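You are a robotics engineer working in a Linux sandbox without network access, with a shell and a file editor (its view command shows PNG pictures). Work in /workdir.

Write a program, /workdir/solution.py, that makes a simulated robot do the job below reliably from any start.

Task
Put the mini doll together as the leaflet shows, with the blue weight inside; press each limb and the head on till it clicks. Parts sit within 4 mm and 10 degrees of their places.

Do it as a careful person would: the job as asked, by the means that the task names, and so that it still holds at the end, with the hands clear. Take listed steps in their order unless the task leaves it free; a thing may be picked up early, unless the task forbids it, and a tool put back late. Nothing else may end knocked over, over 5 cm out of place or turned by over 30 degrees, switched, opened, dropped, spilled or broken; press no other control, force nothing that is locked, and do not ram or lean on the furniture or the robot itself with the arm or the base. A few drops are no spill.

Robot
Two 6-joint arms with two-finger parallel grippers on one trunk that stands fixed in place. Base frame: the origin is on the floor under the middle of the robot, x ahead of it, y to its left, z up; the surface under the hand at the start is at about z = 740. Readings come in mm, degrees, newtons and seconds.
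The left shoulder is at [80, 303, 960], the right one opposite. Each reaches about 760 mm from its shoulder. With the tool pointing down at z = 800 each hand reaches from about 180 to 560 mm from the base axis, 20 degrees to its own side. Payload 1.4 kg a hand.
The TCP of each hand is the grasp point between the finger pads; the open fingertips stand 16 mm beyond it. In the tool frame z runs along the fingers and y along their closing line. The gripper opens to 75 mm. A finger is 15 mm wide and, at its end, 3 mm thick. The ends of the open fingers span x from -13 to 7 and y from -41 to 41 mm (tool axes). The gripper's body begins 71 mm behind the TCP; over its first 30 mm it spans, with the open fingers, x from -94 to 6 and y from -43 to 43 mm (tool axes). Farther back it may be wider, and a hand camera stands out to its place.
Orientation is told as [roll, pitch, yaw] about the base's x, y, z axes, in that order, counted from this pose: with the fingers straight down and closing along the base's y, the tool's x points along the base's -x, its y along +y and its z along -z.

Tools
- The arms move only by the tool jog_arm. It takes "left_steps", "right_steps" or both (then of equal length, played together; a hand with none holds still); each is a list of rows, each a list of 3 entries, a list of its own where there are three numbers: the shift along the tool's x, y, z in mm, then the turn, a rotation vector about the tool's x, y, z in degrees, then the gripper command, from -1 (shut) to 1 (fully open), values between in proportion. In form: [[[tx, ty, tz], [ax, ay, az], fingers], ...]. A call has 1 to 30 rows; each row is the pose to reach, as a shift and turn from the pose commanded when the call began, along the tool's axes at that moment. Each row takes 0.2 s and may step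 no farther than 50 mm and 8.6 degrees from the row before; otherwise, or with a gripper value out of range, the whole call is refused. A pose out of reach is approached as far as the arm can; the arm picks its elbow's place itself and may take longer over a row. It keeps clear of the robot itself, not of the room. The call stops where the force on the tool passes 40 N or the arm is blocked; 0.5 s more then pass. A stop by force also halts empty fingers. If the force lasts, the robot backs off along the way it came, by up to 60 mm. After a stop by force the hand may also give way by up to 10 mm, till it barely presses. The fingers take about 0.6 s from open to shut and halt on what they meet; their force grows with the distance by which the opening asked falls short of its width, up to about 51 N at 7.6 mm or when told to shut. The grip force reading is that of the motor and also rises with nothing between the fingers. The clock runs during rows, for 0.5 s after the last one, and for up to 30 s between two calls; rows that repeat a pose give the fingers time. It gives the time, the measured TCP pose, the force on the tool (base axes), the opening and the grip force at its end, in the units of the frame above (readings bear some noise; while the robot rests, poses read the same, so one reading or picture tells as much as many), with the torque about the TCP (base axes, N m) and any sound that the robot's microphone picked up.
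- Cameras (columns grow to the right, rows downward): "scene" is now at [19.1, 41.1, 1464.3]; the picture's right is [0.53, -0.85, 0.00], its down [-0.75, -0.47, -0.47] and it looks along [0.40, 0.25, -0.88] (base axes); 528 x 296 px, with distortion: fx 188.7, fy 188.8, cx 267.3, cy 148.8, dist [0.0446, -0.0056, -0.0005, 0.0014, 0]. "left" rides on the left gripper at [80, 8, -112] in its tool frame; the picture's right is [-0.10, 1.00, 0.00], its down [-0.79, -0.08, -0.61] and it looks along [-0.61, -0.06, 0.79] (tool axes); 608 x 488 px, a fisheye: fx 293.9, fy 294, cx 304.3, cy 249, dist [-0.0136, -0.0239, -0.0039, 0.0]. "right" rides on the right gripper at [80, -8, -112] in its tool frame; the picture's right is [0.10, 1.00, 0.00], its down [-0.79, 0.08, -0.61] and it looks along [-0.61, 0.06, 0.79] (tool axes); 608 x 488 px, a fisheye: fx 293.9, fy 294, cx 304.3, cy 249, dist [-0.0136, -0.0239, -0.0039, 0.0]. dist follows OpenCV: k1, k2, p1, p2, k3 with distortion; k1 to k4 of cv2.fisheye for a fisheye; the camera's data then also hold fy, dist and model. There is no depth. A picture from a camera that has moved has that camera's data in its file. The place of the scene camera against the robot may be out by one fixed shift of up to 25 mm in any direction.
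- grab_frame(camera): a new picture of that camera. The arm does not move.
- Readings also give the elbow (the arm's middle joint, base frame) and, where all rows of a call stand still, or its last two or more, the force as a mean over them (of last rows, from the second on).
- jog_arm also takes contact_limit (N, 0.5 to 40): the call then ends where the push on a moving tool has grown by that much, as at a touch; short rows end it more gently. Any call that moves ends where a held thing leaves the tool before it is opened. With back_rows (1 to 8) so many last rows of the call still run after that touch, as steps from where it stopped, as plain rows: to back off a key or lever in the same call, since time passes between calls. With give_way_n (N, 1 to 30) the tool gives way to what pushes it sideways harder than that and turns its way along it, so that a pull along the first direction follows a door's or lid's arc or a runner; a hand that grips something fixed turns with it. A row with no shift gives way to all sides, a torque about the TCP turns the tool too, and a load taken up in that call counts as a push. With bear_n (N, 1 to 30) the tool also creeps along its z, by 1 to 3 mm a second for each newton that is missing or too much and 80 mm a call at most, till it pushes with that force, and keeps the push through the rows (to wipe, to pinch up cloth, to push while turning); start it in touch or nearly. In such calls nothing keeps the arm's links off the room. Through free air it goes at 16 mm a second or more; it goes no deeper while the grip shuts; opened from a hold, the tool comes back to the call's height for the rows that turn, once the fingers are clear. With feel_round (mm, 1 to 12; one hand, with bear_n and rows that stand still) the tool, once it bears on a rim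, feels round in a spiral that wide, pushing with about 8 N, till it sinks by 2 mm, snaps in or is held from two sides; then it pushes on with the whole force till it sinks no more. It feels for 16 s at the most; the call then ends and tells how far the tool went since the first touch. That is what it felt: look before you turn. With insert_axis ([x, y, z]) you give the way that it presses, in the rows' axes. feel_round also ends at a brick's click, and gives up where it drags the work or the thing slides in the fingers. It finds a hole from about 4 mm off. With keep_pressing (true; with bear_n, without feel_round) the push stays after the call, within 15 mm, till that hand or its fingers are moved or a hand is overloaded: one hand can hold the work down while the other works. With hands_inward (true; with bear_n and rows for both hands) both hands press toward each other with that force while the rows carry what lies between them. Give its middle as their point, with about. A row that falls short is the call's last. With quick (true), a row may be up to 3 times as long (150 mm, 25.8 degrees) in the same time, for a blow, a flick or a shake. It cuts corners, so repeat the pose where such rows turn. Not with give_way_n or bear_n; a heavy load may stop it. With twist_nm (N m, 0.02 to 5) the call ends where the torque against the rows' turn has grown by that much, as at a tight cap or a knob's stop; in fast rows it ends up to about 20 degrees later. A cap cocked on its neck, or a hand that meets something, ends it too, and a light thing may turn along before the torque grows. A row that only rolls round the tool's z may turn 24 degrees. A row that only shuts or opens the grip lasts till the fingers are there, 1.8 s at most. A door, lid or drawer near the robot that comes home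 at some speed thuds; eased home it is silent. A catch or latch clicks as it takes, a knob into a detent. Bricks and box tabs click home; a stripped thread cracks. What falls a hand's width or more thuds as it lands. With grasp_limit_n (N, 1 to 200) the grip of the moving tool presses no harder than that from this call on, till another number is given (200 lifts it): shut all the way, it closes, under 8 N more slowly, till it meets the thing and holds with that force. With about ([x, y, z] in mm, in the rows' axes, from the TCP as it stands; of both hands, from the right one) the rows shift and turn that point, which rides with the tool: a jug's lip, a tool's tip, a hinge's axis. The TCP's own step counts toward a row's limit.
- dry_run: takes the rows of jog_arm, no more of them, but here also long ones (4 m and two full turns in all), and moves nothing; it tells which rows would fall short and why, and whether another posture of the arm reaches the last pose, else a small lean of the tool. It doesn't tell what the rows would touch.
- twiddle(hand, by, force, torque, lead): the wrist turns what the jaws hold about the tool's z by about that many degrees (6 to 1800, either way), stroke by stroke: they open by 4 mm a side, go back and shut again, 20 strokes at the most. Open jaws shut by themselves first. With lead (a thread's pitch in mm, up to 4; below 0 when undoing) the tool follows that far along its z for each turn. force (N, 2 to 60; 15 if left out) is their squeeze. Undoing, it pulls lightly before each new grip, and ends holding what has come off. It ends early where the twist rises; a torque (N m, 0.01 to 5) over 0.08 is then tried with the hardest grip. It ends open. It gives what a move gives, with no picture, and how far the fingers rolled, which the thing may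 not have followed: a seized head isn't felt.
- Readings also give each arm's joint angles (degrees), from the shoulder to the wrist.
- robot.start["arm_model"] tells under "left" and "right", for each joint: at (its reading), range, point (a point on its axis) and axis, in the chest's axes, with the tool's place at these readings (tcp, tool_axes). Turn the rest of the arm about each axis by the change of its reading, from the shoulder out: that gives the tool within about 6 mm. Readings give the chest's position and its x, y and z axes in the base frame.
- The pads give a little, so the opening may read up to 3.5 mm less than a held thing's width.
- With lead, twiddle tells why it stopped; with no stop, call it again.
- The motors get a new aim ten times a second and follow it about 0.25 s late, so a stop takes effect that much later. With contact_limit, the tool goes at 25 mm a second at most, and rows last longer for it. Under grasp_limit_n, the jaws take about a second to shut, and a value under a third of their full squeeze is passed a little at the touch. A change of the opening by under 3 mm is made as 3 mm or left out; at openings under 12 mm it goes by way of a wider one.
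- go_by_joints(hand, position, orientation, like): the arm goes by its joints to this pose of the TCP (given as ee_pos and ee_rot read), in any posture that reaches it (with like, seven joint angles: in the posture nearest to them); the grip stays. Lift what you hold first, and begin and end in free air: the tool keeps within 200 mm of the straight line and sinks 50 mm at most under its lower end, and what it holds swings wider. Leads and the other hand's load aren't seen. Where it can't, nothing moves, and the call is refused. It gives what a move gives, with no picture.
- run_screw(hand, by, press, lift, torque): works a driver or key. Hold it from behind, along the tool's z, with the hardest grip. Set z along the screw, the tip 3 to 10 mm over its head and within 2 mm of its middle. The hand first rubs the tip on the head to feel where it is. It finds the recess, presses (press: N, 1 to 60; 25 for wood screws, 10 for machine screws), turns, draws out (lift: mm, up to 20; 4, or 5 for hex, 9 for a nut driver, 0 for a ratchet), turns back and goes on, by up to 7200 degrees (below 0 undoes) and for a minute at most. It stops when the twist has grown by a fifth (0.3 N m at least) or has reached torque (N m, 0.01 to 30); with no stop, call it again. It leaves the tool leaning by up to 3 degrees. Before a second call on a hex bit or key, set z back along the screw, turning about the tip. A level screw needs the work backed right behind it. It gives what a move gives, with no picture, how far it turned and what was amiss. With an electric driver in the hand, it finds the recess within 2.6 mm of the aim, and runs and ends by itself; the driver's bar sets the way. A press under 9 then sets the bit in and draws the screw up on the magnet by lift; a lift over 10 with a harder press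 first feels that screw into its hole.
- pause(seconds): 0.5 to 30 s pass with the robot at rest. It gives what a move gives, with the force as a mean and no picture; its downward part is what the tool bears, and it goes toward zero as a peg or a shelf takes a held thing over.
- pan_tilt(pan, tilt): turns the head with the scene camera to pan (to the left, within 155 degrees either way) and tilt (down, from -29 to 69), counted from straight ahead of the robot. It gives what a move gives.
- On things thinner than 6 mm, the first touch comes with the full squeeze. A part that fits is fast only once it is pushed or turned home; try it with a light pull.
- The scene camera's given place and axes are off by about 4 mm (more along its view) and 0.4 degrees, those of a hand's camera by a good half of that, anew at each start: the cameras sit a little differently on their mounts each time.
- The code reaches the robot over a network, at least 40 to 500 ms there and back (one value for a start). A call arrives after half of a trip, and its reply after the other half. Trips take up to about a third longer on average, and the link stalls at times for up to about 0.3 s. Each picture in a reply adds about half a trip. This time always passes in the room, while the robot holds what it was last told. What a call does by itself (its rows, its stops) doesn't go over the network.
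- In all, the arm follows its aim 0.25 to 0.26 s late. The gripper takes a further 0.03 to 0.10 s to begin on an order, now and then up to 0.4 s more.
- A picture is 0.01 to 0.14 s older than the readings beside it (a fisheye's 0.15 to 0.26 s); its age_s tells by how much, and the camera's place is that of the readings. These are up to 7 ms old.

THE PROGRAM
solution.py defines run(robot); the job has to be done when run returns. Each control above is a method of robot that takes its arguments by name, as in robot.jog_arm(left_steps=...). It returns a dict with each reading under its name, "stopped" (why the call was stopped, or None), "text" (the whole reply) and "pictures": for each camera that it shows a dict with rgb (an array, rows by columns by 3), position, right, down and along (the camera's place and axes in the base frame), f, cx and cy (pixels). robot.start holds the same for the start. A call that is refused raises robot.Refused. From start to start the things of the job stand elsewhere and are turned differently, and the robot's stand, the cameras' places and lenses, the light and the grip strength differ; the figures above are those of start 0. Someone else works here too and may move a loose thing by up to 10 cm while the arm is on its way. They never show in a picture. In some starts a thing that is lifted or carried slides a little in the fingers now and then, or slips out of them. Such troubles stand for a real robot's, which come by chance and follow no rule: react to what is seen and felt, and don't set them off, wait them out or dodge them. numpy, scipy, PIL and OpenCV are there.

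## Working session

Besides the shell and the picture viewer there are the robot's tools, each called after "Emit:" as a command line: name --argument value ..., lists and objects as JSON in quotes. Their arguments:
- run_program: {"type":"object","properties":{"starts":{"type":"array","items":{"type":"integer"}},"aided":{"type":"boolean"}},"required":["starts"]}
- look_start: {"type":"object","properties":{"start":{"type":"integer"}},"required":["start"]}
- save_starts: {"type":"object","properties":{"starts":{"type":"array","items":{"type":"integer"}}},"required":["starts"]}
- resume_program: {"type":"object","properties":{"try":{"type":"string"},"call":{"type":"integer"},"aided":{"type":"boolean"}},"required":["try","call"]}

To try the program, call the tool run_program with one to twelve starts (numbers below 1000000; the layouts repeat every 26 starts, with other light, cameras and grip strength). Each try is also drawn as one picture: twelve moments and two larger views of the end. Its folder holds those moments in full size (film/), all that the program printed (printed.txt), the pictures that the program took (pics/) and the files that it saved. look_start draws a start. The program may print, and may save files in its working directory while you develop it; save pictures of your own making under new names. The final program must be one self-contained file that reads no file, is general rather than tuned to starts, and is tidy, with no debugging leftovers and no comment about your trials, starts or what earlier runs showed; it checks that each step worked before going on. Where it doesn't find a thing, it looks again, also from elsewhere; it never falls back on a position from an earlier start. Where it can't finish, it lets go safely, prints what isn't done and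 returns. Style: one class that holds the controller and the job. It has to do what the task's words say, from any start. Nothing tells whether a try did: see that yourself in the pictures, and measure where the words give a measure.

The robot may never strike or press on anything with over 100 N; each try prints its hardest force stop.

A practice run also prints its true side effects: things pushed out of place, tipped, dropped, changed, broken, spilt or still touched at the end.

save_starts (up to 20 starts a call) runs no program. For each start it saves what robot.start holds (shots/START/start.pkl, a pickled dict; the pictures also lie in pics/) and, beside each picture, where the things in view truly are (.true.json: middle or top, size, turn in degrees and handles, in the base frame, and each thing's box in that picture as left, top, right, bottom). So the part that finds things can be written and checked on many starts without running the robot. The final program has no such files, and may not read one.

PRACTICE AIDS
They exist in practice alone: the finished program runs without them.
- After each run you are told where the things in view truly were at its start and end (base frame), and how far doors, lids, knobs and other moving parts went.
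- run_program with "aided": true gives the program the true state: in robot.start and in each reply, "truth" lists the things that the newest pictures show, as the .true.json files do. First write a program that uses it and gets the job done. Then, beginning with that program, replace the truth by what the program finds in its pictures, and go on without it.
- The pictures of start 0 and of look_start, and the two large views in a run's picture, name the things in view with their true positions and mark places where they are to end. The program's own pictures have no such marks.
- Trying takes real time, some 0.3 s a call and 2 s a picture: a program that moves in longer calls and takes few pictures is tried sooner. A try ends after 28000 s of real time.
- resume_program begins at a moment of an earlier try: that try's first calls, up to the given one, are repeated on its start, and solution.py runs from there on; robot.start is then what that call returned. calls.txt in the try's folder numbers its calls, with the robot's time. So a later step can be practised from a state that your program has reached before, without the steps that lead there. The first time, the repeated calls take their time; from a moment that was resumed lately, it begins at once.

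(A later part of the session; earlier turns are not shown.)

```bash
cd /workdir; cat src/k_core.py
```

```text
# ------------------------------------------------------------------- the job

KINDS = ("torso", "head", "weight", "leg", "leg", "left arm", "right arm", "soother")
STATES = 36 + 6 * len(KINDS)
SLACK = np.array([1.3] * 3 + [0.35] * 3)       # what joint offsets leave unexplained of a hand's pose
PLAY = np.array([0.3] * 3 + [0.9] * 3)         # of the joints, as their load changes
HOVER = 85                  # height from which a hand comes down on its work
RELEASE = 11                # the weight is let go so far above its seat
MOVE_COST = {"leg": 2.5, "torso": 1.5}      # against 1 for moving any other part
SURVEY = [(210, 510, 10, 55), (340, 300, 8, 0), (340, 90, 14, -25), (450, 60, 28, -20), (460, 300, 20, 0)]
SCATTER = np.array([0.08, 0.15, 0.25, 0.25, 0.12, 0.1])    # of a joint's rest after a small move
JOINT_SETS = [np.flatnonzero(k >> np.arange(6) & 1) for k in range(1, 64)]


class Setback(Exception):
    """A step did not go as planned and has to be planned anew."""


class DollMaker:
    """Keeps one Kalman estimate of the arms' errors and the parts' poses, and works by it."""

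    def __init__(self, robot):
        self.robot = robot
        self.models = build_models()
        self.covariance = np.zeros((STATES, STATES))
        self.parts = [Record(kind=kind, model=self.models[kind], slot=slice(36 + 6 * i, 42 + 6 * i), pose=None,
                             parent=None, fit=None, last_seen=None, told_from=np.inf, index=i) for i, kind in enumerate(KINDS)]
        self.torso, self.head, self.weight = self.parts[:3]
        self.soother = self.parts[-1]
        self.hands = [Record(name=name, slot=slice(18 * i, 18 * i + 18), q=None, offsets=np.zeros(6),
                             slack=np.eye(4), asked=OPEN, bias=np.zeros(6), band=DEAD_BAND.copy(),
                             table=None, adrift=True, parked=False, index=i) for i, name in enumerate(SIDE)]
        self.jobs, self.shots, self.site, self.depth, self.clicked = list_jobs(), [], None, 0, False
        self.random = np.random.default_rng(0)
        self.room = map_room([], np.zeros((0, 4)))
        self.note(robot.start)
        for hand in self.hands:
            hand.command = forward(hand.name, hand.q)
            hand.mount = inverse(hand.command) @ camera_pose(robot.start["pictures"][hand.name])
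            self.covariance[hand.slot, hand.slot] = np.diag(
                np.r_[[1.4] * 3, [2.8] * 3, SLACK, [1.6] * 3, [0.25] * 3] ** 2)

    def other(self, hand):
        return self.hands[1 - hand.index]

    def held(self, hand):
        return next((part for part in self.parts if part.parent is hand), None)

    # -------------------------------------------------------------- estimate

    def note(self, reply):
        """Takes in the readings of a reply; the farther an arm went, the less is known of its slack."""
        for hand in self.hands:
            if hand.name + "_ee_pos" not in reply:
                continue
            roll, pitch, yaw = reply[hand.name + "_ee_rot"]
            q = backward(hand.name, shift(reply[hand.name + "_ee_pos"])
                         @ turn(2, yaw) @ turn(1, pitch) @ turn(0, roll) @ DOWN)
            if hand.q is not None:
                kept = np.exp(-norm(q - hand.q) / 120)
                k = np.arange(6, 12) + hand.slot.start
                hand.slack = pose_of(kept * twist_of(hand.slack))
                self.covariance[k] *= kept
                self.covariance[:, k] *= kept
                self.covariance[k, k] += (1 - kept ** 2) * SLACK ** 2
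            hand.q = q
            hand.opening = reply[hand.name + "_grip_width"]
            hand.force = np.array(reply[hand.name + "_contact_force"])
        self.clicked |= "snap" in reply.get("text", "") or "click" in reply.get("text", "")
        return reply

    def locate(self, thing, camera=False):
        """Pose of a hand, its camera or a part, and how it moves with the estimate."""
        if thing is None:
            return np.eye(4), np.zeros((6, STATES))
        if hasattr(thing, "kind"):
            pose, moves = self.locate(thing.parent)
            pose = pose @ thing.pose
            moves[:, thing.slot] += adjoint(pose)
            return pose, moves
        tool, moves = self.where(thing), np.zeros((6, STATES))
        pose = tool @ thing.mount if camera else tool
        moves[:, thing.slot] = np.hstack([joint_twists(thing.name, thing.q + thing.offsets),
                                          adjoint(tool), adjoint(pose) * camera])
        return pose, moves

    def where(self, thing):
        if thing is None:
            return np.eye(4)
        if hasattr(thing, "kind"):
            return self.where(thing.parent) @ thing.pose
        return forward(thing.name, thing.q + thing.offsets) @ thing.slack

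    def update(self, moves, information, gradient):
        """Kalman step for a measure that depends on the estimate by moves; gives the measure's change."""
        cross = self.covariance @ moves.T
        gain = cross @ np.linalg.inv(np.eye(len(moves)) + information @ moves @ cross)
        step = -gain @ gradient
        self.covariance -= gain @ information @ cross.T
        self.covariance = (self.covariance + self.covariance.T) / 2
        for hand in self.hands:
            offsets, slack, mount = step[hand.slot].reshape(3, 6)
            hand.offsets = hand.offsets + offsets
            hand.slack, hand.mount = hand.slack @ pose_of(slack), hand.mount @ pose_of(mount)
        for part in self.known():
            part.pose = part.pose @ pose_of(step[part.slot])
        return moves @ step

    def root(self, part):
        """The part on which this one sits, if any, that sits on no other."""
        return self.root(part.parent) if part.parent in self.parts else part

    def family(self, part):
        """The part and all that sits on it."""
        return [part] + [rider for p in self.parts if p.parent is part for rider in self.family(p)]

    def within(self, part, base):
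        return np.eye(4) if part is base else self.within(part.parent, base) @ part.pose

    def known(self):
        return [part for part in self.parts if self.root(part).pose is not None]

    def whole_model(self, part):
        """The part's model with the looks and the bulk of all that sits on it."""
        members = [(p.model, self.within(p, part)) for p in self.family(part) if p is part or p is not self.weight]
        whole = Record(**vars(part.model))
        whole.cloud = np.vstack([apply(pose, m.cloud) for m, pose in members])
        whole.cloud_normal = np.vstack([m.cloud_normal @ pose[:3, :3].T for m, pose in members])
        whole.cloud_colour = np.concatenate([m.cloud_colour for m, _ in members])
        whole.hull = np.vstack([apply(pose, m.hull) for m, pose in members])
        whole.balls = np.vstack([moved_balls(pose, m.balls) for m, pose in members])
        return whole

    def forget(self, part):
        part.last_seen, part.parent, part.pose = apply(self.where(part), part.model.middle), None, None

    def loosen(self, part, mm, degrees):
        """The part may have moved by about so much (numbers or triples in its own axes)."""
        lever = adjoint(shift(part.model.middle))
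        spread = np.r_[np.broadcast_to(mm, 3), np.broadcast_to(degrees, 3)]
        self.covariance[part.slot, part.slot] += lever @ np.diag(spread ** 2.0) @ lever.T

    def assume(self, part, parent, pose, mm, degrees):
        """Starts the estimate of a part anew."""
        part.parent, part.pose = parent, pose
        self.covariance[part.slot] = self.covariance[:, part.slot] = 0
        self.loosen(part, mm, degrees)

    def hand_over(self, part, parent):
        """From now on the part rides with this hand or part, or with none."""
        (pose, moves), (base, base_moves) = self.locate(part), self.locate(parent)
        change = np.eye(STATES)
        change[part.slot] = adjoint(inverse(pose)) @ (moves - base_moves)
        self.covariance = change @ self.covariance @ change.T
        part.parent, part.pose = parent, inverse(base) @ pose

    def put_on_table(self, part):
        """Tells the estimate that the part rests on the table: in its usual way, or else on its lowest point."""
        for _ in range(2):
            pose, moves = self.locate(part)
            foot = pose @ inverse(REST[part.kind])
            spread = np.array([0.4, *[3.0 if part.kind[-3:] in ("leg", "arm") else 0.4] * 2])
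            if foot[2, 2] < np.cos(22 * RAD):
                hull = apply(pose, self.whole_model(part).hull)
                foot, spread = shift(hull[hull[:, 2].argmin()]), np.array([1, np.inf, np.inf])
            misfit = np.array([foot[2, 3] - TABLE, -foot[1, 2] / RAD, foot[0, 2] / RAD])
            information = np.diag(1 / spread ** 2)
            self.update((adjoint(shift(-foot[:3, 3])) @ moves)[2:5], information, information @ misfit)

    def put_in_fingers(self, hand, part):
        """Tells the estimate that the shut fingers have drawn the part into their middle and along their pads."""
        _, pinch, _, lines = HOLDS[part.kind]
        (tool, tool_moves), (pose, moves) = self.locate(hand), self.locate(part)
        point, direction, _ = min(lines, key=lambda line: norm(apply(pose, line[0]) - apply(tool, pinch)))
        point, direction, across = apply(pose, point), pose[:3, :3] @ direction, tool[:3, 1]
        self.loosen(part, 1 + 3 * np.abs(across @ pose[:3, :3]), 4)
        slope = np.array([[*across, 0, 0, 0], [0, 0, 0, *np.cross(direction, across)]])
        misfit = np.array([across @ (point - tool[:3, 3]), across @ direction / RAD])
        information = np.diag(1 / (np.array([0.5, 1]) + np.array([0.02, 0.06]) * hand.opening) ** 2)
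        self.update(slope @ adjoint(shift(-point)) @ (moves - tool_moves), information, information @ misfit)

    # --------------------------------------------------------------- looking

    def snapshot(self, hand):
        picture = self.note(self.robot.grab_frame(camera=hand.name))["pictures"][hand.name]
        colour = table_colour(picture["rgb"])
        if colour is not None:
            hand.table = colour if hand.table is None else 0.6 * hand.table + 0.4 * colour
        view = make_view(picture, hand.table if hand.table is not None else np.array([100, 120, 100.0]))
        view.hand = hand
        return view

    def camera(self, hand):
        return self.where(hand) @ hand.mount

    def surroundings(self, view, part):
        """The other parts and the hands in the frame of this view's camera, and what rides with the part."""
        to_camera = inverse(self.camera(view.hand))
        family = self.family(part)
        return Record(parts=[(p.model, to_camera @ self.where(p)) for p in self.known() if p not in family],
                      riders=[(p.model, self.within(p, part)) for p in family[1:]],
                      hulls=[planes @ inverse(to_camera @ self.where(hand)) for hand in self.hands
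                             for planes in hand_hulls(hand.opening)])

    def expectation(self, view, part):
        """Pose of the part in the camera frame; how its twist about its middle moves with the estimate, and spreads."""
        (camera, camera_moves), (pose, moves) = self.locate(view.hand, camera=True), self.locate(part)
        pose = inverse(camera) @ pose
        middle = apply(pose, part.model.middle)
        moves = adjoint(inverse(camera @ shift(middle))) @ (moves - camera_moves)
        spread = moves @ self.covariance @ moves.T + np.diag([0.3] * 3 + [0.5] * 3) ** 2
        turning = np.trace(spread[3:, 3:]) * (0.6 * part.model.radius * RAD) ** 2
        return Record(pose=pose, middle=middle, moves=moves, spread=spread,
                      wobble=np.sqrt(np.trace(spread[:3, :3]) + turning))

    def match(self, view, part, expected, tries):
        """Best fit of the part around where it is expected; several starts where that is unsure."""
        reach = np.clip(1.5 * expected.wobble * FOCAL / norm(expected.middle), 5, 30)
        reaches = [r for r in (30, 20, 13, 8, 5, 3, 2, 2) if r <= reach]
        around = self.surroundings(view, part)
        random = np.random.default_rng(0)
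        best = None
        for k in range(max(tries, int(reach / 5))):
            start = about(expected.middle, random.multivariate_normal(np.zeros(6), expected.spread) * (k > 0))
            fit = fit_part(view, part.model, expected.pose, expected.spread, around, start @ expected.pose, reaches)
            fit.merit = fit.match * min(1, fit.shown / 40) - 0.004 * fit.oddness
            if best is None or fit.merit > best.merit:
                best = fit
            if best.match > 0.85 and best.shown > 50 and best.oddness < 20:
                break
        best.good = best.match > 0.55 and best.matched > 25 and best.oddness < 45
        return best

    def absorb(self, view, part, fit):
        """Updates the estimate with a fit, allowing for what is wrong in models and lenses."""
        expected = self.expectation(view, part)
        middle = apply(fit.pose, part.model.middle)
        doubt = np.diag([0.1] * 3 + [0.3] * 3) ** 2
        doubt[:3, :3] += 0.004 ** 2 * np.outer(middle, middle)
        damping = np.linalg.inv(np.eye(6) + fit.information @ doubt)
        information, away = damping @ fit.information, twist_about(middle, expected.pose @ inverse(fit.pose))
        away += self.update(expected.moves, information, damping @ fit.gradient + information @ away)
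        part.pose = inverse(self.where(part.parent)) @ self.camera(view.hand) @ about(middle, away) @ fit.pose

    def bare(self, view, part, expected):
        """Whether the picture shows the table where the part should be."""
        points = apply(expected.pose, part.model.cloud[:200])
        uv = project(view, points)
        shows = in_picture(view, uv) & (cast_on_hulls(self.surroundings(view, part).hulls, unit(points)) > norm(points))
        return expected.wobble < 8 and (shows * sample(view.ground, uv)).mean() > 0.6

    def track(self, view, wanted, wobble):
        """Refines the known parts in the picture, nearest first; forgets a loose one that has left its place."""
        eye = self.camera(view.hand)[:3, 3]
        for part in sorted(self.known(), key=lambda p: norm(self.where(p)[:3, 3] - eye) / p.model.radius):
            expected, needed = self.expectation(view, part), part in wanted
            shows = norm(expected.middle) < 520 and in_picture(view, project(view, expected.middle), 10)
            if part.fit is None and (needed or shows) and (part.parent or expected.wobble < wobble):
                part.fit = self.match(view, part, expected, 3 if needed else 1)
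                if part.fit.good:
                    self.absorb(view, part, part.fit)
                elif part.parent is None and self.bare(view, part, expected):
                    self.forget(part)

    def recognise(self, view, patch, colour, any_way):
        """Kind and fit of the part that a patch shows best."""
        camera, best = self.camera(view.hand), Record(merit=0.0)
        for kind in {part.kind for part in self.parts if part.parent is None and part.model.colour == colour}:
            part = next(part for part in self.parts if part.kind == kind and part.parent is None)
            around, model = self.surroundings(view, part), self.whole_model(part)
            around.parts = []
            ways = ways_to_lie(kind, model, any_way and part.pose is None)
            fit = identify(view, camera, model, ways, patch, around, 4 if any_way or part.index < 2 else 1)
            fit.kind, fit.good = kind, True
            best = fit if fit.merit > best.merit else best
        return best

    def discover(self, view, any_way):
        """Tells what the patches are that no well-known part explains."""
        sought = []
        for part in self.parts:
            if part.parent is None and part.pose is None:
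                sought.append(part)
            elif part.parent is None:
                expected = self.expectation(view, part)
                doubtful = not part.fit.good if part.fit else expected.wobble >= 12
                if part in (self.torso, self.head) and part.fit and part.told_from > 250:
                    doubtful |= norm(expected.middle) < 1.1 * part.told_from
                if doubtful and in_picture(view, project(view, expected.middle), 10):
                    sought.append(part)
        if not sought:
            return
        taken = np.zeros(view.ground.shape, np.uint8)
        for part in self.known():
            if self.root(part) not in sought:
                points = apply(self.expectation(view, part).pose, part.model.cloud[:1200])
                for uv, depth in zip(project(view, points).astype(int).tolist(), norm(points)):
                    cv2.circle(taken, uv, int(1.5 + 500 / depth), 1, -1)
        fits = [self.recognise(view, patch, colour, any_way) for colour in {part.model.colour for part in sought}
                for patch in patches(view, colour, taken > 0)]
        for fit in sorted([fit for fit in fits if fit.merit > 0.76], key=lambda f: (f.kind == "leg", -f.merit)):
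            choices = [(self.misfit(view, part, fit), part.index) for part in sought if part.kind == fit.kind]
            if choices and min(choices)[0] < np.inf:
                part = self.parts[min(choices)[1]]
                sought.remove(part)
                self.accept(view, part, fit, anew=min(choices)[0] >= 30)

    def misfit(self, view, part, fit):
        """How ill a newly seen thing fits the part: under 30 it is the part at its place."""
        if part.pose is None:
            return 1000.0
        expected = self.expectation(view, part)
        if part.kind in ROUND:
            fit.pose = fit.pose @ turn(2, azimuth((inverse(fit.pose) @ expected.pose)[:3, 0]))
        away = twist_about(expected.middle, fit.pose @ inverse(expected.pose))
        spread = expected.spread + np.diag([2.0] * 3 + [5.0] * 3) ** 2
        spread[:3, :3] += 0.04 ** 2 * np.outer(expected.middle, expected.middle)
        odd = away @ np.linalg.solve(spread, away)
        if odd < 30:
            return odd
        if norm(away[:3]) > 140 or (part.fit and part.fit.good and part.fit.match > fit.match):
            return np.inf
        return 30 + norm(away[:3]) * (1 + 30 * (part.kind == "leg"))

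    def accept(self, view, part, fit, anew):
        """Takes a recognised thing into the estimate."""
        if anew:
            self.assume(part, None, self.camera(view.hand) @ fit.pose, 60, 5 if part.kind in ROUND else 25)
        if anew or not (part.fit and part.fit.good):
            self.absorb(view, part, fit)
        if anew:
            self.put_on_table(part)
        distance = norm(apply(fit.pose, part.model.middle))
        part.fit, part.told_from = fit, distance if anew else min(distance, part.told_from)

    def look(self, hand, *wanted, any_way=False):
        """Takes a picture and takes in every part in it; tells whether the wanted parts were seen."""
        view = hand.view = self.snapshot(hand)
        for part in self.parts:
            part.fit = None
        self.track(view, wanted, 12)
        self.discover(view, any_way)
        self.track(view, wanted, np.inf)
        return all(part.fit and part.fit.good for part in wanted)

    # ---------------------------------------------------------------- moving

    def joints_for(self, hand, tool):
        """The readings at which the tool truly has this pose."""
        return backward(hand.name, tool @ inverse(hand.slack)) - hand.offsets

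    def play(self, plans, **options):
        """Commands rows of joint angles, given as (hand, rows); False where the robot stopped by itself."""
        count = max(len(rows) for _, rows in plans)
        paths = [np.clip(np.vstack([backward(hand.name, hand.command), rows] + [rows[-1:]] * (count - len(rows))),
                         JOINT_LOW + 0.5, JOINT_HIGH - 0.5) for hand, rows in plans]
        while True:
            poses = [forward(hand.name, path) for (hand, _), path in zip(plans, paths)]
            steps = np.array([[twist_of(m) for m in inverse(p[:-1]) @ p[1:]] for p in poses])
            long = np.flatnonzero(((norm(steps[..., :3]) > 46) | (norm(steps[..., 3:]) > 8)).any(0))
            if not len(long):
                break
            paths = [np.insert(path, long + 1, (path[long] + path[long + 1]) / 2, 0) for path in paths]
        for first in range(1, len(paths[0]), 30):
            steps = {}
            for (hand, _), path in zip(plans, poses):
                twists = [twist_of(m) for m in inverse(hand.command) @ path[first:first + 30]]
                steps[hand.name + "_steps"] = [[t[:3].tolist(), t[3:].tolist(), float(2 * hand.asked / OPEN - 1)]
                                               for t in twists]
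                hand.command = path[first:first + 30][-1]
            reply = self.note(self.robot.jog_arm(**steps, **options))
            if reply["stopped"] or "out of reach" in reply["text"]:
                for hand, _ in plans:
                    hand.command, hand.adrift = forward(hand.name, hand.q), True
                return False
        return True

    def follow(self, hand, path, learn=True, extra=0.0):
        """Moves along a path of readings, leading each joint by its friction; in free air, learns the lag."""
        moving = np.diff(np.vstack([hand.q, path]), axis=0)
        way = np.where(np.abs(moving) > 0.01, np.sign(moving), 0)
        band = hand.band + [0, 0.5 * abs(np.sin(path[-1, 1] * RAD)), 0, 0, 0, 0]
        rows = path + hand.bias + way * (band + extra)
        done = self.play([(hand, np.vstack([rows, rows[-1:], rows[-1:]]))])
        if done and learn:
            short = np.clip(path[-1] - hand.q, -0.5, 0.5) * np.abs(way[-1])
            hand.bias = np.clip(hand.bias + 0.15 * short, -0.6, 0.6)
            hand.band = np.clip(hand.band + 0.08 * way[-1] * short, 0.1, 1.0)
        return done

    def slide(self, hand, *goals, step=12.0, learn=True):
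        """Moves the tool in straight lines through these poses."""
        poses = [self.where(hand)]
        for goal in goals:
            way = twist_of(inverse(poses[-1]) @ goal)
            poses += list(between(poses[-1], goal, int(max(norm(way[:3]), 3 * norm(way[3:])) / step) + 1))
        return self.follow(hand, self.joints_for(hand, np.array(poses[1:])), learn)

    def settle(self, hand, goal, within, point=(0, 0, 0), loose=None, tries=14):
        """Nudges the tool till this point of it is within so much of the goal, less strictly along loose."""
        weights = np.diag([1, 1, 1, 0.35, 0.35, 0.35])
        if loose is not None:
            weights[:3, :3] -= 0.6 * np.outer(loose, loose)
        extra, last = np.zeros(6), np.zeros(6)
        for _ in range(tries):
            tool = self.where(hand)
            centre = apply(tool, point)
            miss = weights @ twist_about(centre, goal @ inverse(tool))
            if norm(miss) < within:
                return True
            moves = weights @ adjoint(shift(-centre)) @ joint_twists(hand.name, hand.q + hand.offsets)
            scatter = (norm(moves.T) * SCATTER) ** 2
            best = np.inf
            for used in JOINT_SETS:
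                trial = np.zeros(6)
                trial[used] = np.linalg.lstsq(moves[:, used], miss, rcond=1e-3)[0]
                cost = norm(miss - moves @ trial) ** 2 + 0.25 * scatter[used].sum()
                if cost < best:
                    best, step = cost, trial
            before, extra = hand.q, extra * (step * last > 0)
            if not self.follow(hand, before + step * np.array([[0.3], [0.7], [1]]), False, extra - 0.1):
                break
            last = step
            extra = np.clip(extra + np.sign(step) * (before + step - hand.q), -0.2, 0.6)
        return False

    def anchor(self, hand, q):
        """Goes to these readings by joints, which also makes the commanded pose known exactly."""
        tool = forward(hand.name, q)
        r = tool @ DOWN
        angles = np.array([np.arctan2(r[2, 1], r[2, 2]), -np.arcsin(r[2, 0]), np.arctan2(r[1, 0], r[0, 0])]) / RAD
        self.note(self.robot.go_by_joints(hand=hand.name, position=tool[:3, 3].tolist(),
                                          orientation=angles.tolist(), like=np.insert(q, 2, 0).tolist()))
        hand.command, hand.bias, hand.adrift = tool, np.zeros(6), False

    def set_grip(self, hand, opening, **options):
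        hand.asked = opening
        return self.play([(hand, np.array([backward(hand.name, hand.command)] * 4))], **options)

    def strain(self, hand, force, point):
        """By how much the command has to lead the joints for the soft arm to put this force on a point."""
        moves = adjoint(shift(-point)) @ joint_twists(hand.name, hand.q + hand.offsets)
        return moves[:3].T @ force / RAD / 1000 / STIFFNESS

    def slacken(self, hand, share):
        """A change of load shifts the play in the joints, which the readings don't show."""
        k = slice(hand.slot.start + 6, hand.slot.start + 12)
        play = adjoint(inverse(self.where(hand))) @ joint_twists(hand.name, hand.q + hand.offsets) * PLAY
        self.covariance[k, k] += share ** 2 * (play @ play.T + np.diag(0.5 * SLACK) ** 2)
```

```bash
cd /workdir; cat src/l_room.py src/m_plan.py
```

```text
    # ------------------------------------------------------- keeping clear

    def refresh_map(self):
        """Draws the room anew from the survey's pictures, with what is known of the arms by now."""
        shots = [(forward(hand.name, q + hand.offsets) @ hand.mount, view) for hand, q, view, _ in self.shots]
        balls = [moved_balls(pose, part.model.balls) for part, pose in self.shots[-1][3]]
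        self.room = map_room(shots, np.vstack(balls + [np.zeros((0, 4))]))

    def body(self, hand, tools, opening):
        """Balls of the hand and its arm at these tool poses."""
        q = self.joints_for(hand, tools) + hand.offsets
        return np.concatenate([moved_balls(tools, hand_balls(opening)), arm_balls(hand.name, q)], -2)

    def gaps(self, balls, absent=()):
        """For sets of balls, a hand's first: what is left beyond safe margins to the room, and the gap to each part."""
        centres, radii = balls[..., :3], balls[..., 3]
        index = np.arange(balls.shape[-2])
        table = centres[..., 2] - radii - TABLE - np.select([index < FINGERS, index < HAND], [1, 4], -np.inf)
        tall = np.maximum(on_map(self.room.tall, centres), centres[..., 2] - TALL) - radii - 10
        mounts = np.hypot(centres[..., 0] - 60, np.abs(centres[..., 1]) - 300) - 70 - radii
        stand = np.minimum(box_gap(centres, STAND) - radii - 6, np.where(centres[..., 2] < 1000, mounts, np.inf))
        room = np.minimum(np.minimum(table, tall), np.where(radii < 40, stand, np.inf)).min(-1)
        parts = np.full(room.shape + (len(self.parts),), np.inf)
        for part in self.known():
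            if part not in absent:
                parts[..., part.index] = ball_gaps(balls, moved_balls(self.where(part), part.model.balls), True).min(-1)
        return room, parts

    def assess(self, hand, tools, opening, close=(), absent=(), margin=3):
        """Cost of having the hand at these poses, infinite where it can't be there, and which parts are in its way.

        The hand is meant to come near the close parts; the absent ones will be gone by then.
        """
        shape, tools = tools.shape[:-2], tools.reshape(-1, 4, 4)
        cost, blocked = np.full(len(tools), np.inf), np.zeros((len(tools), len(self.parts)), bool)
        spare = joint_margin(self.joints_for(hand, tools))
        usable = np.flatnonzero(spare > margin)
        usable = usable[joint_margin(self.joints_for(hand, raised(tools[usable], HOVER))) > 2]
        near = np.isin(np.arange(len(self.parts)), [part.index for part in close])
        for k in np.array_split(usable, len(usable) // 500 + 1):
            room, parts = self.gaps(self.body(hand, tools[k], opening), absent)
            blocked[k] = (parts < 7) & ~near
            tight = np.clip(1 - parts / np.where(near, 6, 22), 0, 1) * ~blocked[k]
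            cost[k] = 0.5 * np.clip(1 - spare[k] / 22, 0, 1) ** 2 + 0.4 * (tight ** 2).sum(1)
            cost[k[(room < 0) | (parts[:, near] < 1).any(1)]] = np.inf
        return cost.reshape(shape), blocked.reshape(shape + (len(self.parts),))

    def clearance(self, hand, path):
        """Least gap at each step of a path of readings, for the arm and what it holds."""
        tools, load, other = forward(hand.name, path + hand.offsets) @ hand.slack, self.held(hand), self.other(hand)
        balls, floor = self.body(hand, tools, hand.opening if load else hand.asked), np.full(len(path), np.inf)
        if load:
            model = self.whole_model(load)
            balls = np.concatenate([balls, moved_balls(tools @ load.pose, model.balls)], 1)
            floor = apply(tools @ load.pose, model.hull)[..., 2].min(1) - TABLE
        room, parts = self.gaps(balls, self.family(load) if load else ())
        arms = ball_gaps(balls, self.body(other, self.where(other), other.opening)).min(1) - 10
        return np.min([room, floor, arms, parts.min(1)], 0)

    def route(self, hand, goal):
        """A path of readings to the goal: up, across by joints, perhaps by way of the arm's own side, and down."""
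        start, best = self.where(hand), (-np.inf, None)
        ends = self.clearance(hand, self.joints_for(hand, np.array([start, goal])))
        home = self.joints_for(hand, self.home(hand))
        for via in ([], [home]):
            for level in max(start[2, 3], goal[2, 3]) + np.array([-300, -60, 0, 30, 60, 100, 150, 210]):
                rises = []
                for pose in (start, goal):
                    rise = self.joints_for(hand, raised(pose, np.arange(0, max(level - pose[2, 3], 0) + 15, 15)))
                    rises.append(rise[:max(1, np.cumprod(joint_margin(rise) > 1).sum())])
                corners = [rises[0][-1], *via, rises[1][-1]]
                across = np.vstack([np.linspace(a, b, int(np.abs(b - a).max() / 2) + 2)
                                    for a, b in zip(corners, corners[1:])])
                path = np.vstack([rises[0], across, rises[1][::-1]])
                gone, left = (norm(forward(hand.name, path + hand.offsets)[:, :3, 3] - pose[:3, 3])
                              for pose in (start, goal))
                needed = np.minimum(22, np.minimum(ends[0] - 4 + 0.2 * gone, ends[1] - 4 + 0.2 * left))
                spare = (self.clearance(hand, path) - needed).min()
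                path = np.vstack([rises[0][2::2], across[::3], across[-1:], rises[1][::2][::-1]])
                if spare > 0:
                    return path
                best = max(best, (spare, path), key=lambda choice: choice[0])
        if best[0] < -10:
            raise Setback("no free way for the %s hand" % hand.name)
        return best[1]

    def travel(self, hand, goal):
        hand.parked = False
        self.check(hand, self.follow(hand, self.route(hand, goal)))

    def check(self, hand, done):
        """After a move: has the hand kept what it held, and did it get there?"""
        load = self.held(hand)
        if load and hand.opening < 3:
            self.forget(load)
            raise Setback("the %s slipped out" % load.kind)
        if not done:
            raise Setback("the %s hand was stopped" % hand.name)

    def home(self, hand):
        side = SIDE[hand.name]
        return tool_pose((300, 390 * side, 1030), 8, 20 * side)

    def park(self, hand):
        if not hand.parked:
            self.travel(hand, self.home(hand))
            if hand.adrift:
                self.anchor(hand, hand.q)
            hand.parked = True

    def viewpoint(self, hand, points, distance, slope, avoid=None, opposite=None):
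        """Cost and pose of the best free view of some points, from so far off and so many degrees from above.

        It keeps away from the balls to avoid, and looks across the line of sight that is given as opposite.
        """
        leans, headings, point = np.arange(-24, 65, 8), np.arange(0, 360, 10), points[0]
        offs = np.array([(80 - d * np.sin(a * RAD), y * d, d * np.cos(a * RAD) - 112)
                         for d in distance * np.array([1, 1.3, 1.8]) for a in (2, 16) for y in (-0.4, 0, 0.4)])
        tools = (tool_pose(point, leans[:, None], headings).reshape(-1, 1, 4, 4) @ shift(-offs)).reshape(-1, 4, 4)
        uv = project(hand.view, apply(inverse(tools @ hand.mount), points))
        tools = tools[(in_picture(hand.view, uv, 35) & (uv[..., 1] < 225)).all(1)]
        spare = joint_margin(self.joints_for(hand, tools))
        tools = tools[spare > 5]
        sight = point - (tools @ hand.mount)[:, :3, 3]
        cost = ((np.arccos(-unit(sight)[:, 2]) / RAD - slope) / 30) ** 2 + 1.5 * (norm(sight) / distance - 1)
        cost += 0.3 * np.abs(apply(inverse(tools), point)[:, 1]) / distance + np.clip(1 - spare[spare > 5] / 20, 0, 1)
        if opposite is not None:
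            cost += 2 * (unit(sight[:, :2]) @ unit(opposite[:2])) ** 2
        for k in np.array_split(np.argsort(cost), len(cost) // 200 + 1):
            balls = self.body(hand, tools[k], OPEN)
            room, parts = self.gaps(balls)
            free = (room > 8) & (parts.min(1) > 22)
            if avoid is not None:
                rays = point - sight[k, None] * np.linspace(0.15, 0.9, 14)[:, None]
                free &= ball_gaps(balls, avoid, True).min(1) > 35
                rays = np.dstack([rays, np.zeros(rays.shape[:2])])
                free &= ball_gaps(rays, avoid).min(1) > 12
                free &= ball_gaps(rays, moved_balls(self.where(self.torso), self.whole_model(self.torso).balls)).min(1) > 4
            if free.any():
                return cost[k][free][0], tools[k][free][0]
        return np.inf, None

    # ---------------------------------------------------------------- finding

    def missing(self):
        return [part for part in self.parts if part.parent is None and part.pose is None]

    def survey(self):
        """Looks over the table from high up with both hands, and maps it."""
        for hand in self.hands:
            self.anchor(hand, hand.q)
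            self.check(hand, self.slide(hand, raised(self.where(hand), max(1000 - self.where(hand)[2, 3], 1)), step=30))
        for hand in sorted(self.hands, key=lambda h: SIDE[h.name] * self.where(h)[1, 3]):
            self.park(hand)
        for hand in self.hands:
            side = SIDE[hand.name]
            for x, y, tilt, heading in SURVEY:
                self.travel(hand, tool_pose((x, y * side, 1030), tilt, heading * side))
                self.look(hand)
                self.shots.append((hand, hand.q, hand.view, []))
            self.park(hand)
        self.shots[-1][3].extend((part, self.where(part)) for part in self.known())
        self.refresh_map()

    def search(self, *wanted):
        """Looks down on one spot of the table after another till these parts are found."""
        spots = MAP[4::16, 4::16][self.room.flat[4::16, 4::16]]
        spots = spots[np.minimum(*(norm(spots[:, :2] - (60, y)) for y in (300, -300))) < 760]
        for slope, any_way in ((15, False), (35, True)):
            lost = [part for part in wanted if part.pose is None]
            hints = [part.last_seen * (1, 1, 0) + (0, 0, TABLE) for part in lost if part.last_seen is not None]
            centre = np.mean(hints or [self.where(p)[:3, 3] for p in self.known()] or [(450, 0, TABLE)], 0)
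            for spot in hints + sorted(spots, key=lambda s: norm(s - centre))[:6 if hints and not any_way else 16]:
                views = [self.viewpoint(hand, spot[None], 290, slope) + (hand,) for hand in self.hands]
                _, tool, hand = min(views, key=lambda view: view[0] + 0.3 * view[2].parked)
                if tool is not None:
                    self.park(self.other(hand))
                    hand.asked = OPEN
                    self.travel(hand, tool)
                    self.look(hand, any_way=any_way or bool(hints))
                if all(part.pose is not None for part in wanted):
                    return True
        return False

    # --------------------------------------------------------------- planning

    def loose(self):
        return [part for part in self.known() if part.parent is None and part is not self.torso]

    def bother(self, blocked):
        """What it costs to clear these parts away."""
        return blocked @ [MOVE_COST.get(part.kind, 1.0) if part.parent is None else 20.0 for part in self.parts]

    def gone_by(self, job):
        """The parts that no longer lie about when the job is done."""
        earlier = {other.kind for other in self.jobs if other.rank < job.rank}
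        return [part for part in self.loose() if part.kind in earlier or part.kind == job.kind != "leg"]

    def rate_sites(self, sites):
        """For poses of the doll: what the remaining jobs cost there, and the tool poses that they need."""
        doll = self.family(self.torso)
        total, in_way = np.zeros(len(sites)), np.zeros((len(sites), len(self.parts)), bool)
        legs, lanes, rows = [], [], np.arange(len(sites))
        for job in self.jobs:
            absent, ways = doll + self.gone_by(job), []
            for hand in self.hands:
                roles = [(hand, job.samples, HOLDS[job.kind][0])]
                if job.holds is not None:
                    roles.append((self.other(hand), job.holds[[17, 18, 22]], OPEN))
                way = Record(cost=0, blocked=False, tools=[])
                for worker, tools, opening in roles:
                    tools = sites[:, None] @ tools
                    cost, blocked = self.assess(worker, tools, opening, absent=absent, margin=8)
                    k = (cost + self.bother(blocked)).argmin(1)
                    way.cost, way.blocked = way.cost + cost[rows, k], way.blocked | blocked[rows, k]
                    way.tools.append(tools[rows, k])
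                ways.append(way)
            first = np.less(*(way.cost + self.bother(way.blocked) for way in ways))[:, None]
            cost = np.where(first[:, 0], ways[0].cost, ways[1].cost)
            blocked = np.where(first, ways[0].blocked, ways[1].blocked)
            lanes += [np.where(first[..., None], *tools) for tools in zip(*(way.tools for way in ways))]
            total += np.minimum(cost, 6 if job.rank <= max(1, self.jobs[0].rank) else 2.5)
            if job.kind == "leg":
                legs.append(blocked[:, 3:5].sum(1))
                blocked[:, 3:5] = False
            in_way |= blocked
        if len(legs) == 2:
            total += MOVE_COST["leg"] * (np.minimum(*legs) > 1)
        return total + self.bother(in_way), np.stack(lanes, 1)

    def stations(self, part, poses, keep_free=None):
        """Cost of having the part lie at these poses; infinite off the bare table, or too near other things."""
        balls = moved_balls(poses, self.whole_model(part).balls)
        others = [moved_balls(self.where(p), p.model.balls) for p in self.known() if p not in self.family(part)]
        gap = ball_gaps(balls * (1, 1, 0, 1), np.vstack(others + [(0, 0, 0, 0)]) * (1, 1, 0, 1)).min(1)
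        edge = (on_map(self.room.edge, balls) - balls[..., 3]).min(1)
        cost = 0.4 * np.clip(1 - gap / 50, 0, 1) + 0.4 * np.clip(1 - edge / 60, 0, 1)
        cost[(gap < 18) | (edge < 22)] = np.inf
        if keep_free is not None:
            k = np.flatnonzero(cost < np.inf)
            cost[k[ball_gaps(balls[k] * (1, 1, -1, 1), keep_free * (1, 1, -1, 1), True).min(1) < 16]] += 3
        return cost

    def picks(self, part):
        """The ways to take the part where it lies: for each hand and grasp the cost and what is in the way."""
        pose = self.where(part)
        grasps = grasps_of(part.kind, pose)
        rated = [self.assess(hand, pose @ grasps.tools, HOLDS[part.kind][0], self.family(part)) for hand in self.hands]
        grasps.cost, grasps.blocked = (np.array(x) for x in zip(*rated))
        grasps.cost += 0.3 * ((grasps.tilts - 24) / 40) ** 2 + 0.1 * ~grasps.firm
        return grasps

    def uses(self, job, part, grasps):
        """The ways to bring the part to its seat by these grasps: for each hand and grasp, cost, seat and hindrances."""
        doll, site = self.family(self.torso), self.where(self.torso)
        tools = site @ shift(job.out * (RELEASE if part is self.weight else 0)) @ job.seats @ grasps.tools[:, None]
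        liking = 0.5 * ((tilt_of(tools) - job.tilts[1]) / 24) ** 2 + 0.5 * tools[..., 2, 1] ** 2
        fit = grasps.firm[:, None] & (tilt_of(tools) > job.tilts[0])
        absent = [part] + self.gone_by(job)
        result = Record(cost=[], blocked=[], seat=[])
        for hand in self.hands:
            cost, blocked = np.full(fit.shape, np.inf), np.zeros(fit.shape + (len(self.parts),), bool)
            both = np.array([tools[fit], shift(site[:3, :3] @ job.out * 20) @ tools[fit]])
            rated = self.assess(hand, both, HOLDS[job.kind][0], doll, absent, 6)
            cost[fit], blocked[fit] = rated[0].max(0) + liking[fit], rated[1].any(0)
            if job.holds is not None:
                holding, in_way = self.assess(self.other(hand), site @ job.holds, OPEN, doll, absent, 6)
                k = (holding + self.bother(in_way)).argmin()
                cost, blocked = cost + holding[k], blocked | in_way[k]
            rows, seat = np.arange(len(cost)), (cost + self.bother(blocked)).argmin(1)
            for column, values in zip(vars(result).values(), (cost[rows, seat], blocked[rows, seat], seat)):
                column.append(values)
        return Record(**{name: np.array(column) for name, column in vars(result).items()})

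    def best_grasps(self, cost, count):
        """Hands and indices of the cheapest grasps, shuffled a little for variety."""
        order = np.argsort(cost + 0.5 * self.random.random(cost.shape), None)[:count]
        return [(self.hands[h], k) for h, k in zip(*np.unravel_index(order, cost.shape)) if cost[h, k] < np.inf]

    def reachable(self, part, poses, grasps, cost, count):
        """For poses of the part: the least cost of one of these grasps there, and its number among those given back."""
        choices = self.best_grasps(cost, count)
        table = np.full((len(poses), max(len(choices), 1)), np.inf)
        for column, (hand, k) in enumerate(choices):
            there, blocked = self.assess(hand, poses @ grasps.tools[k], HOLDS[part.kind][0], absent=self.family(part))
            table[:, column] = cost[hand.index, k] + there + 2 * self.bother(blocked)
        return table.min(1), table.argmin(1), choices

    def move(self, part, poses, cost, worth=np.inf):
        """Moves the part to the best of these poses that one grasp allows, or first clears the way for that.

        Does nothing, and tells so, where that would cost more than it is worth.
        """
        grasps = self.picks(part)
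        order = np.argsort(cost)[:900]
        poses, cost = poses[order][cost[order] < np.inf], cost[order][cost[order] < np.inf]
        carry, column, choices = self.reachable(part, poses, grasps, grasps.cost + 2 * self.bother(grasps.blocked), 70)
        total = cost + carry + norm(poses[:, :3, 3] - self.where(part)[:3, 3]) / 1500
        if not (total < worth).any():
            return False
        station, (hand, k) = poses[total.argmin()], choices[column[total.argmin()]]
        lanes = np.array([self.where(part), station]) @ grasps.tools[k]
        in_way = self.assess(hand, lanes, HOLDS[part.kind][0], absent=self.family(part))[1].any(0)
        if in_way.any():
            balls = moved_balls(lanes, hand_balls(OPEN)).reshape(-1, 4)
            self.clear_away(self.parts[in_way.argmax()], np.vstack([balls, moved_balls(station, part.model.balls)]))
        else:
            self.pick(hand, part, grasps.tools[k])
            self.put_down(hand, part, station)
        return True

    def places(self, part, count):
        """Poses at which the part could lie in its usual way within reach, drawn by chance."""
        cells = MAP[(self.room.edge > 30) & (MAP[..., 0] < 680) & (np.abs(MAP[..., 1]) < 480)]
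        cells = cells[self.random.integers(len(cells), size=count)] + self.random.uniform(-5, 5, (count, 3)) * (1, 1, 0)
        return shift(cells) @ turn(2, self.random.uniform(0, 360, count)) @ REST[part.kind]

    def restage(self, part, keep_free=None, weight=1.0):
        """Lays the part where it can be taken as its job needs, or at least nearer to that."""
        poses = self.places(part, 2500)
        cost = self.stations(part, poses, keep_free)
        poses, cost = poses[cost < np.inf], cost[cost < np.inf]
        grasps = grasps_of(part.kind, raised(REST[part.kind], TABLE))
        uses = np.min([self.uses(job, part, grasps).cost for job in self.jobs if job.kind == part.kind], 0)
        later = self.reachable(part, poses, grasps, uses - min(uses.min(), 9), 8)[0]
        middling = norm(poses[:, :2, 3] - (420, 0)) / 200
        if not self.move(part, poses, cost + np.minimum(weight * later, weight * 2 + middling)):
            raise Setback("no way to move the %s" % part.kind)

    def clear_away(self, part, keep_free):
        """Moves a part out of these balls, and out of the way of the jobs to come."""
        self.depth += 1
        if self.depth > 4 or part.parent is not None:
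            raise Setback("the %s is in the way" % part.kind)
        if part is self.torso:
            return self.place_doll(keep_free)
        site = self.where(self.torso) if self.site is None else self.site
        lanes = moved_balls(self.rate_sites(site[None])[1][0], hand_balls(OPEN)[::2]).reshape(-1, 4)
        self.restage(part, np.vstack([keep_free, lanes, moved_balls(site, self.footprint())]), 0.5)

    def footprint(self):
        """Balls of the whole doll in the torso's frame."""
        return np.vstack([self.whole_model(self.torso).balls]
                         + [moved_balls(job.seats[0], self.models[job.kind].balls) for job in self.jobs])

    def place_doll(self, keep_free=None):
        """Moves the doll if the remaining jobs are much easier elsewhere; tells whether it did anything."""
        def cost_of(sites):
            feet = moved_balls(sites, self.footprint())
            edge = (on_map(self.room.edge, feet) - feet[..., 3]).min(1)
            crowd = self.gaps(feet, self.family(self.torso) + [self.weight])[1] < 6
            return self.rate_sites(sites)[0] + np.clip((15 - edge) / 10, 0, 5) + 0.5 * crowd.sum(1)

        here = self.where(self.torso)
        staying = cost_of(here[None])[0] if keep_free is None and here[2, 2] > 0.95 else np.inf
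        if staying < MOVE_COST["torso"] + 1:
            return False
        sites = self.places(self.torso, 7000)
        sites = sites[joint_margin(backward("left", tool_pose(sites[:, :3, 3] + 100 * UP, 50, -20))) > 0]
        sites = sites[joint_margin(backward("right", tool_pose(sites[:, :3, 3] + 100 * UP, 50, 20))) > 0]
        cost = self.stations(self.torso, sites, keep_free)
        sites, cost = sites[cost < np.inf][:1500], cost[cost < np.inf][:1500]
        cost += cost_of(sites)
        self.site = sites[cost.argmin()]
        moved = self.move(self.torso, sites, np.minimum(cost, cost.min() + MOVE_COST["torso"] + 0.1 * cost),
                          staying - MOVE_COST["torso"])
        self.site = None
        return moved

    def prepare(self):
        """The next job with its part, hand, grasp and seat; or None after a move that makes one easier."""
        self.depth = 0
        self.refresh_map()
        if self.place_doll():
            return None
        best = Record(cost=np.inf)
        for job in self.jobs:
            for part in self.loose():
                if job.rank > self.jobs[0].rank or part.kind != job.kind:
                    continue
                picks = self.picks(part)
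                usual = grasps_of(part.kind, raised(REST[part.kind], TABLE))
                for direct, grasps in ((True, picks), (False, usual)):
                    uses = self.uses(job, part, grasps)
                    blocked = uses.blocked | (picks.blocked if direct else False)
                    cost = uses.cost + self.bother(blocked) + (
                        picks.cost if direct else MOVE_COST.get(part.kind, 1.0) + 0.7)
                    h, k = np.unravel_index(cost.argmin(), cost.shape)
                    if cost[h, k] < best.cost:
                        best = Record(cost=cost[h, k], job=job, part=part, hand=self.hands[h], direct=direct,
                                      grasp=grasps.tools[k], seat=job.seats[uses.seat[h, k]], blocked=blocked[h, k])
        if best.cost == np.inf:
            if not self.place_doll(moved_balls(self.where(self.torso), self.torso.model.balls)):
                raise Setback("no way to fit the %s" % self.jobs[0].kind)
        elif best.blocked.any():
            lanes = np.array([self.where(self.torso) @ best.seat] + [self.where(best.part)] * best.direct) @ best.grasp
            self.clear_away(self.parts[best.blocked.argmax()], moved_balls(lanes, hand_balls(OPEN)).reshape(-1, 4))
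        elif not best.direct:
            self.restage(best.part)
        else:
            return best
        return None
```

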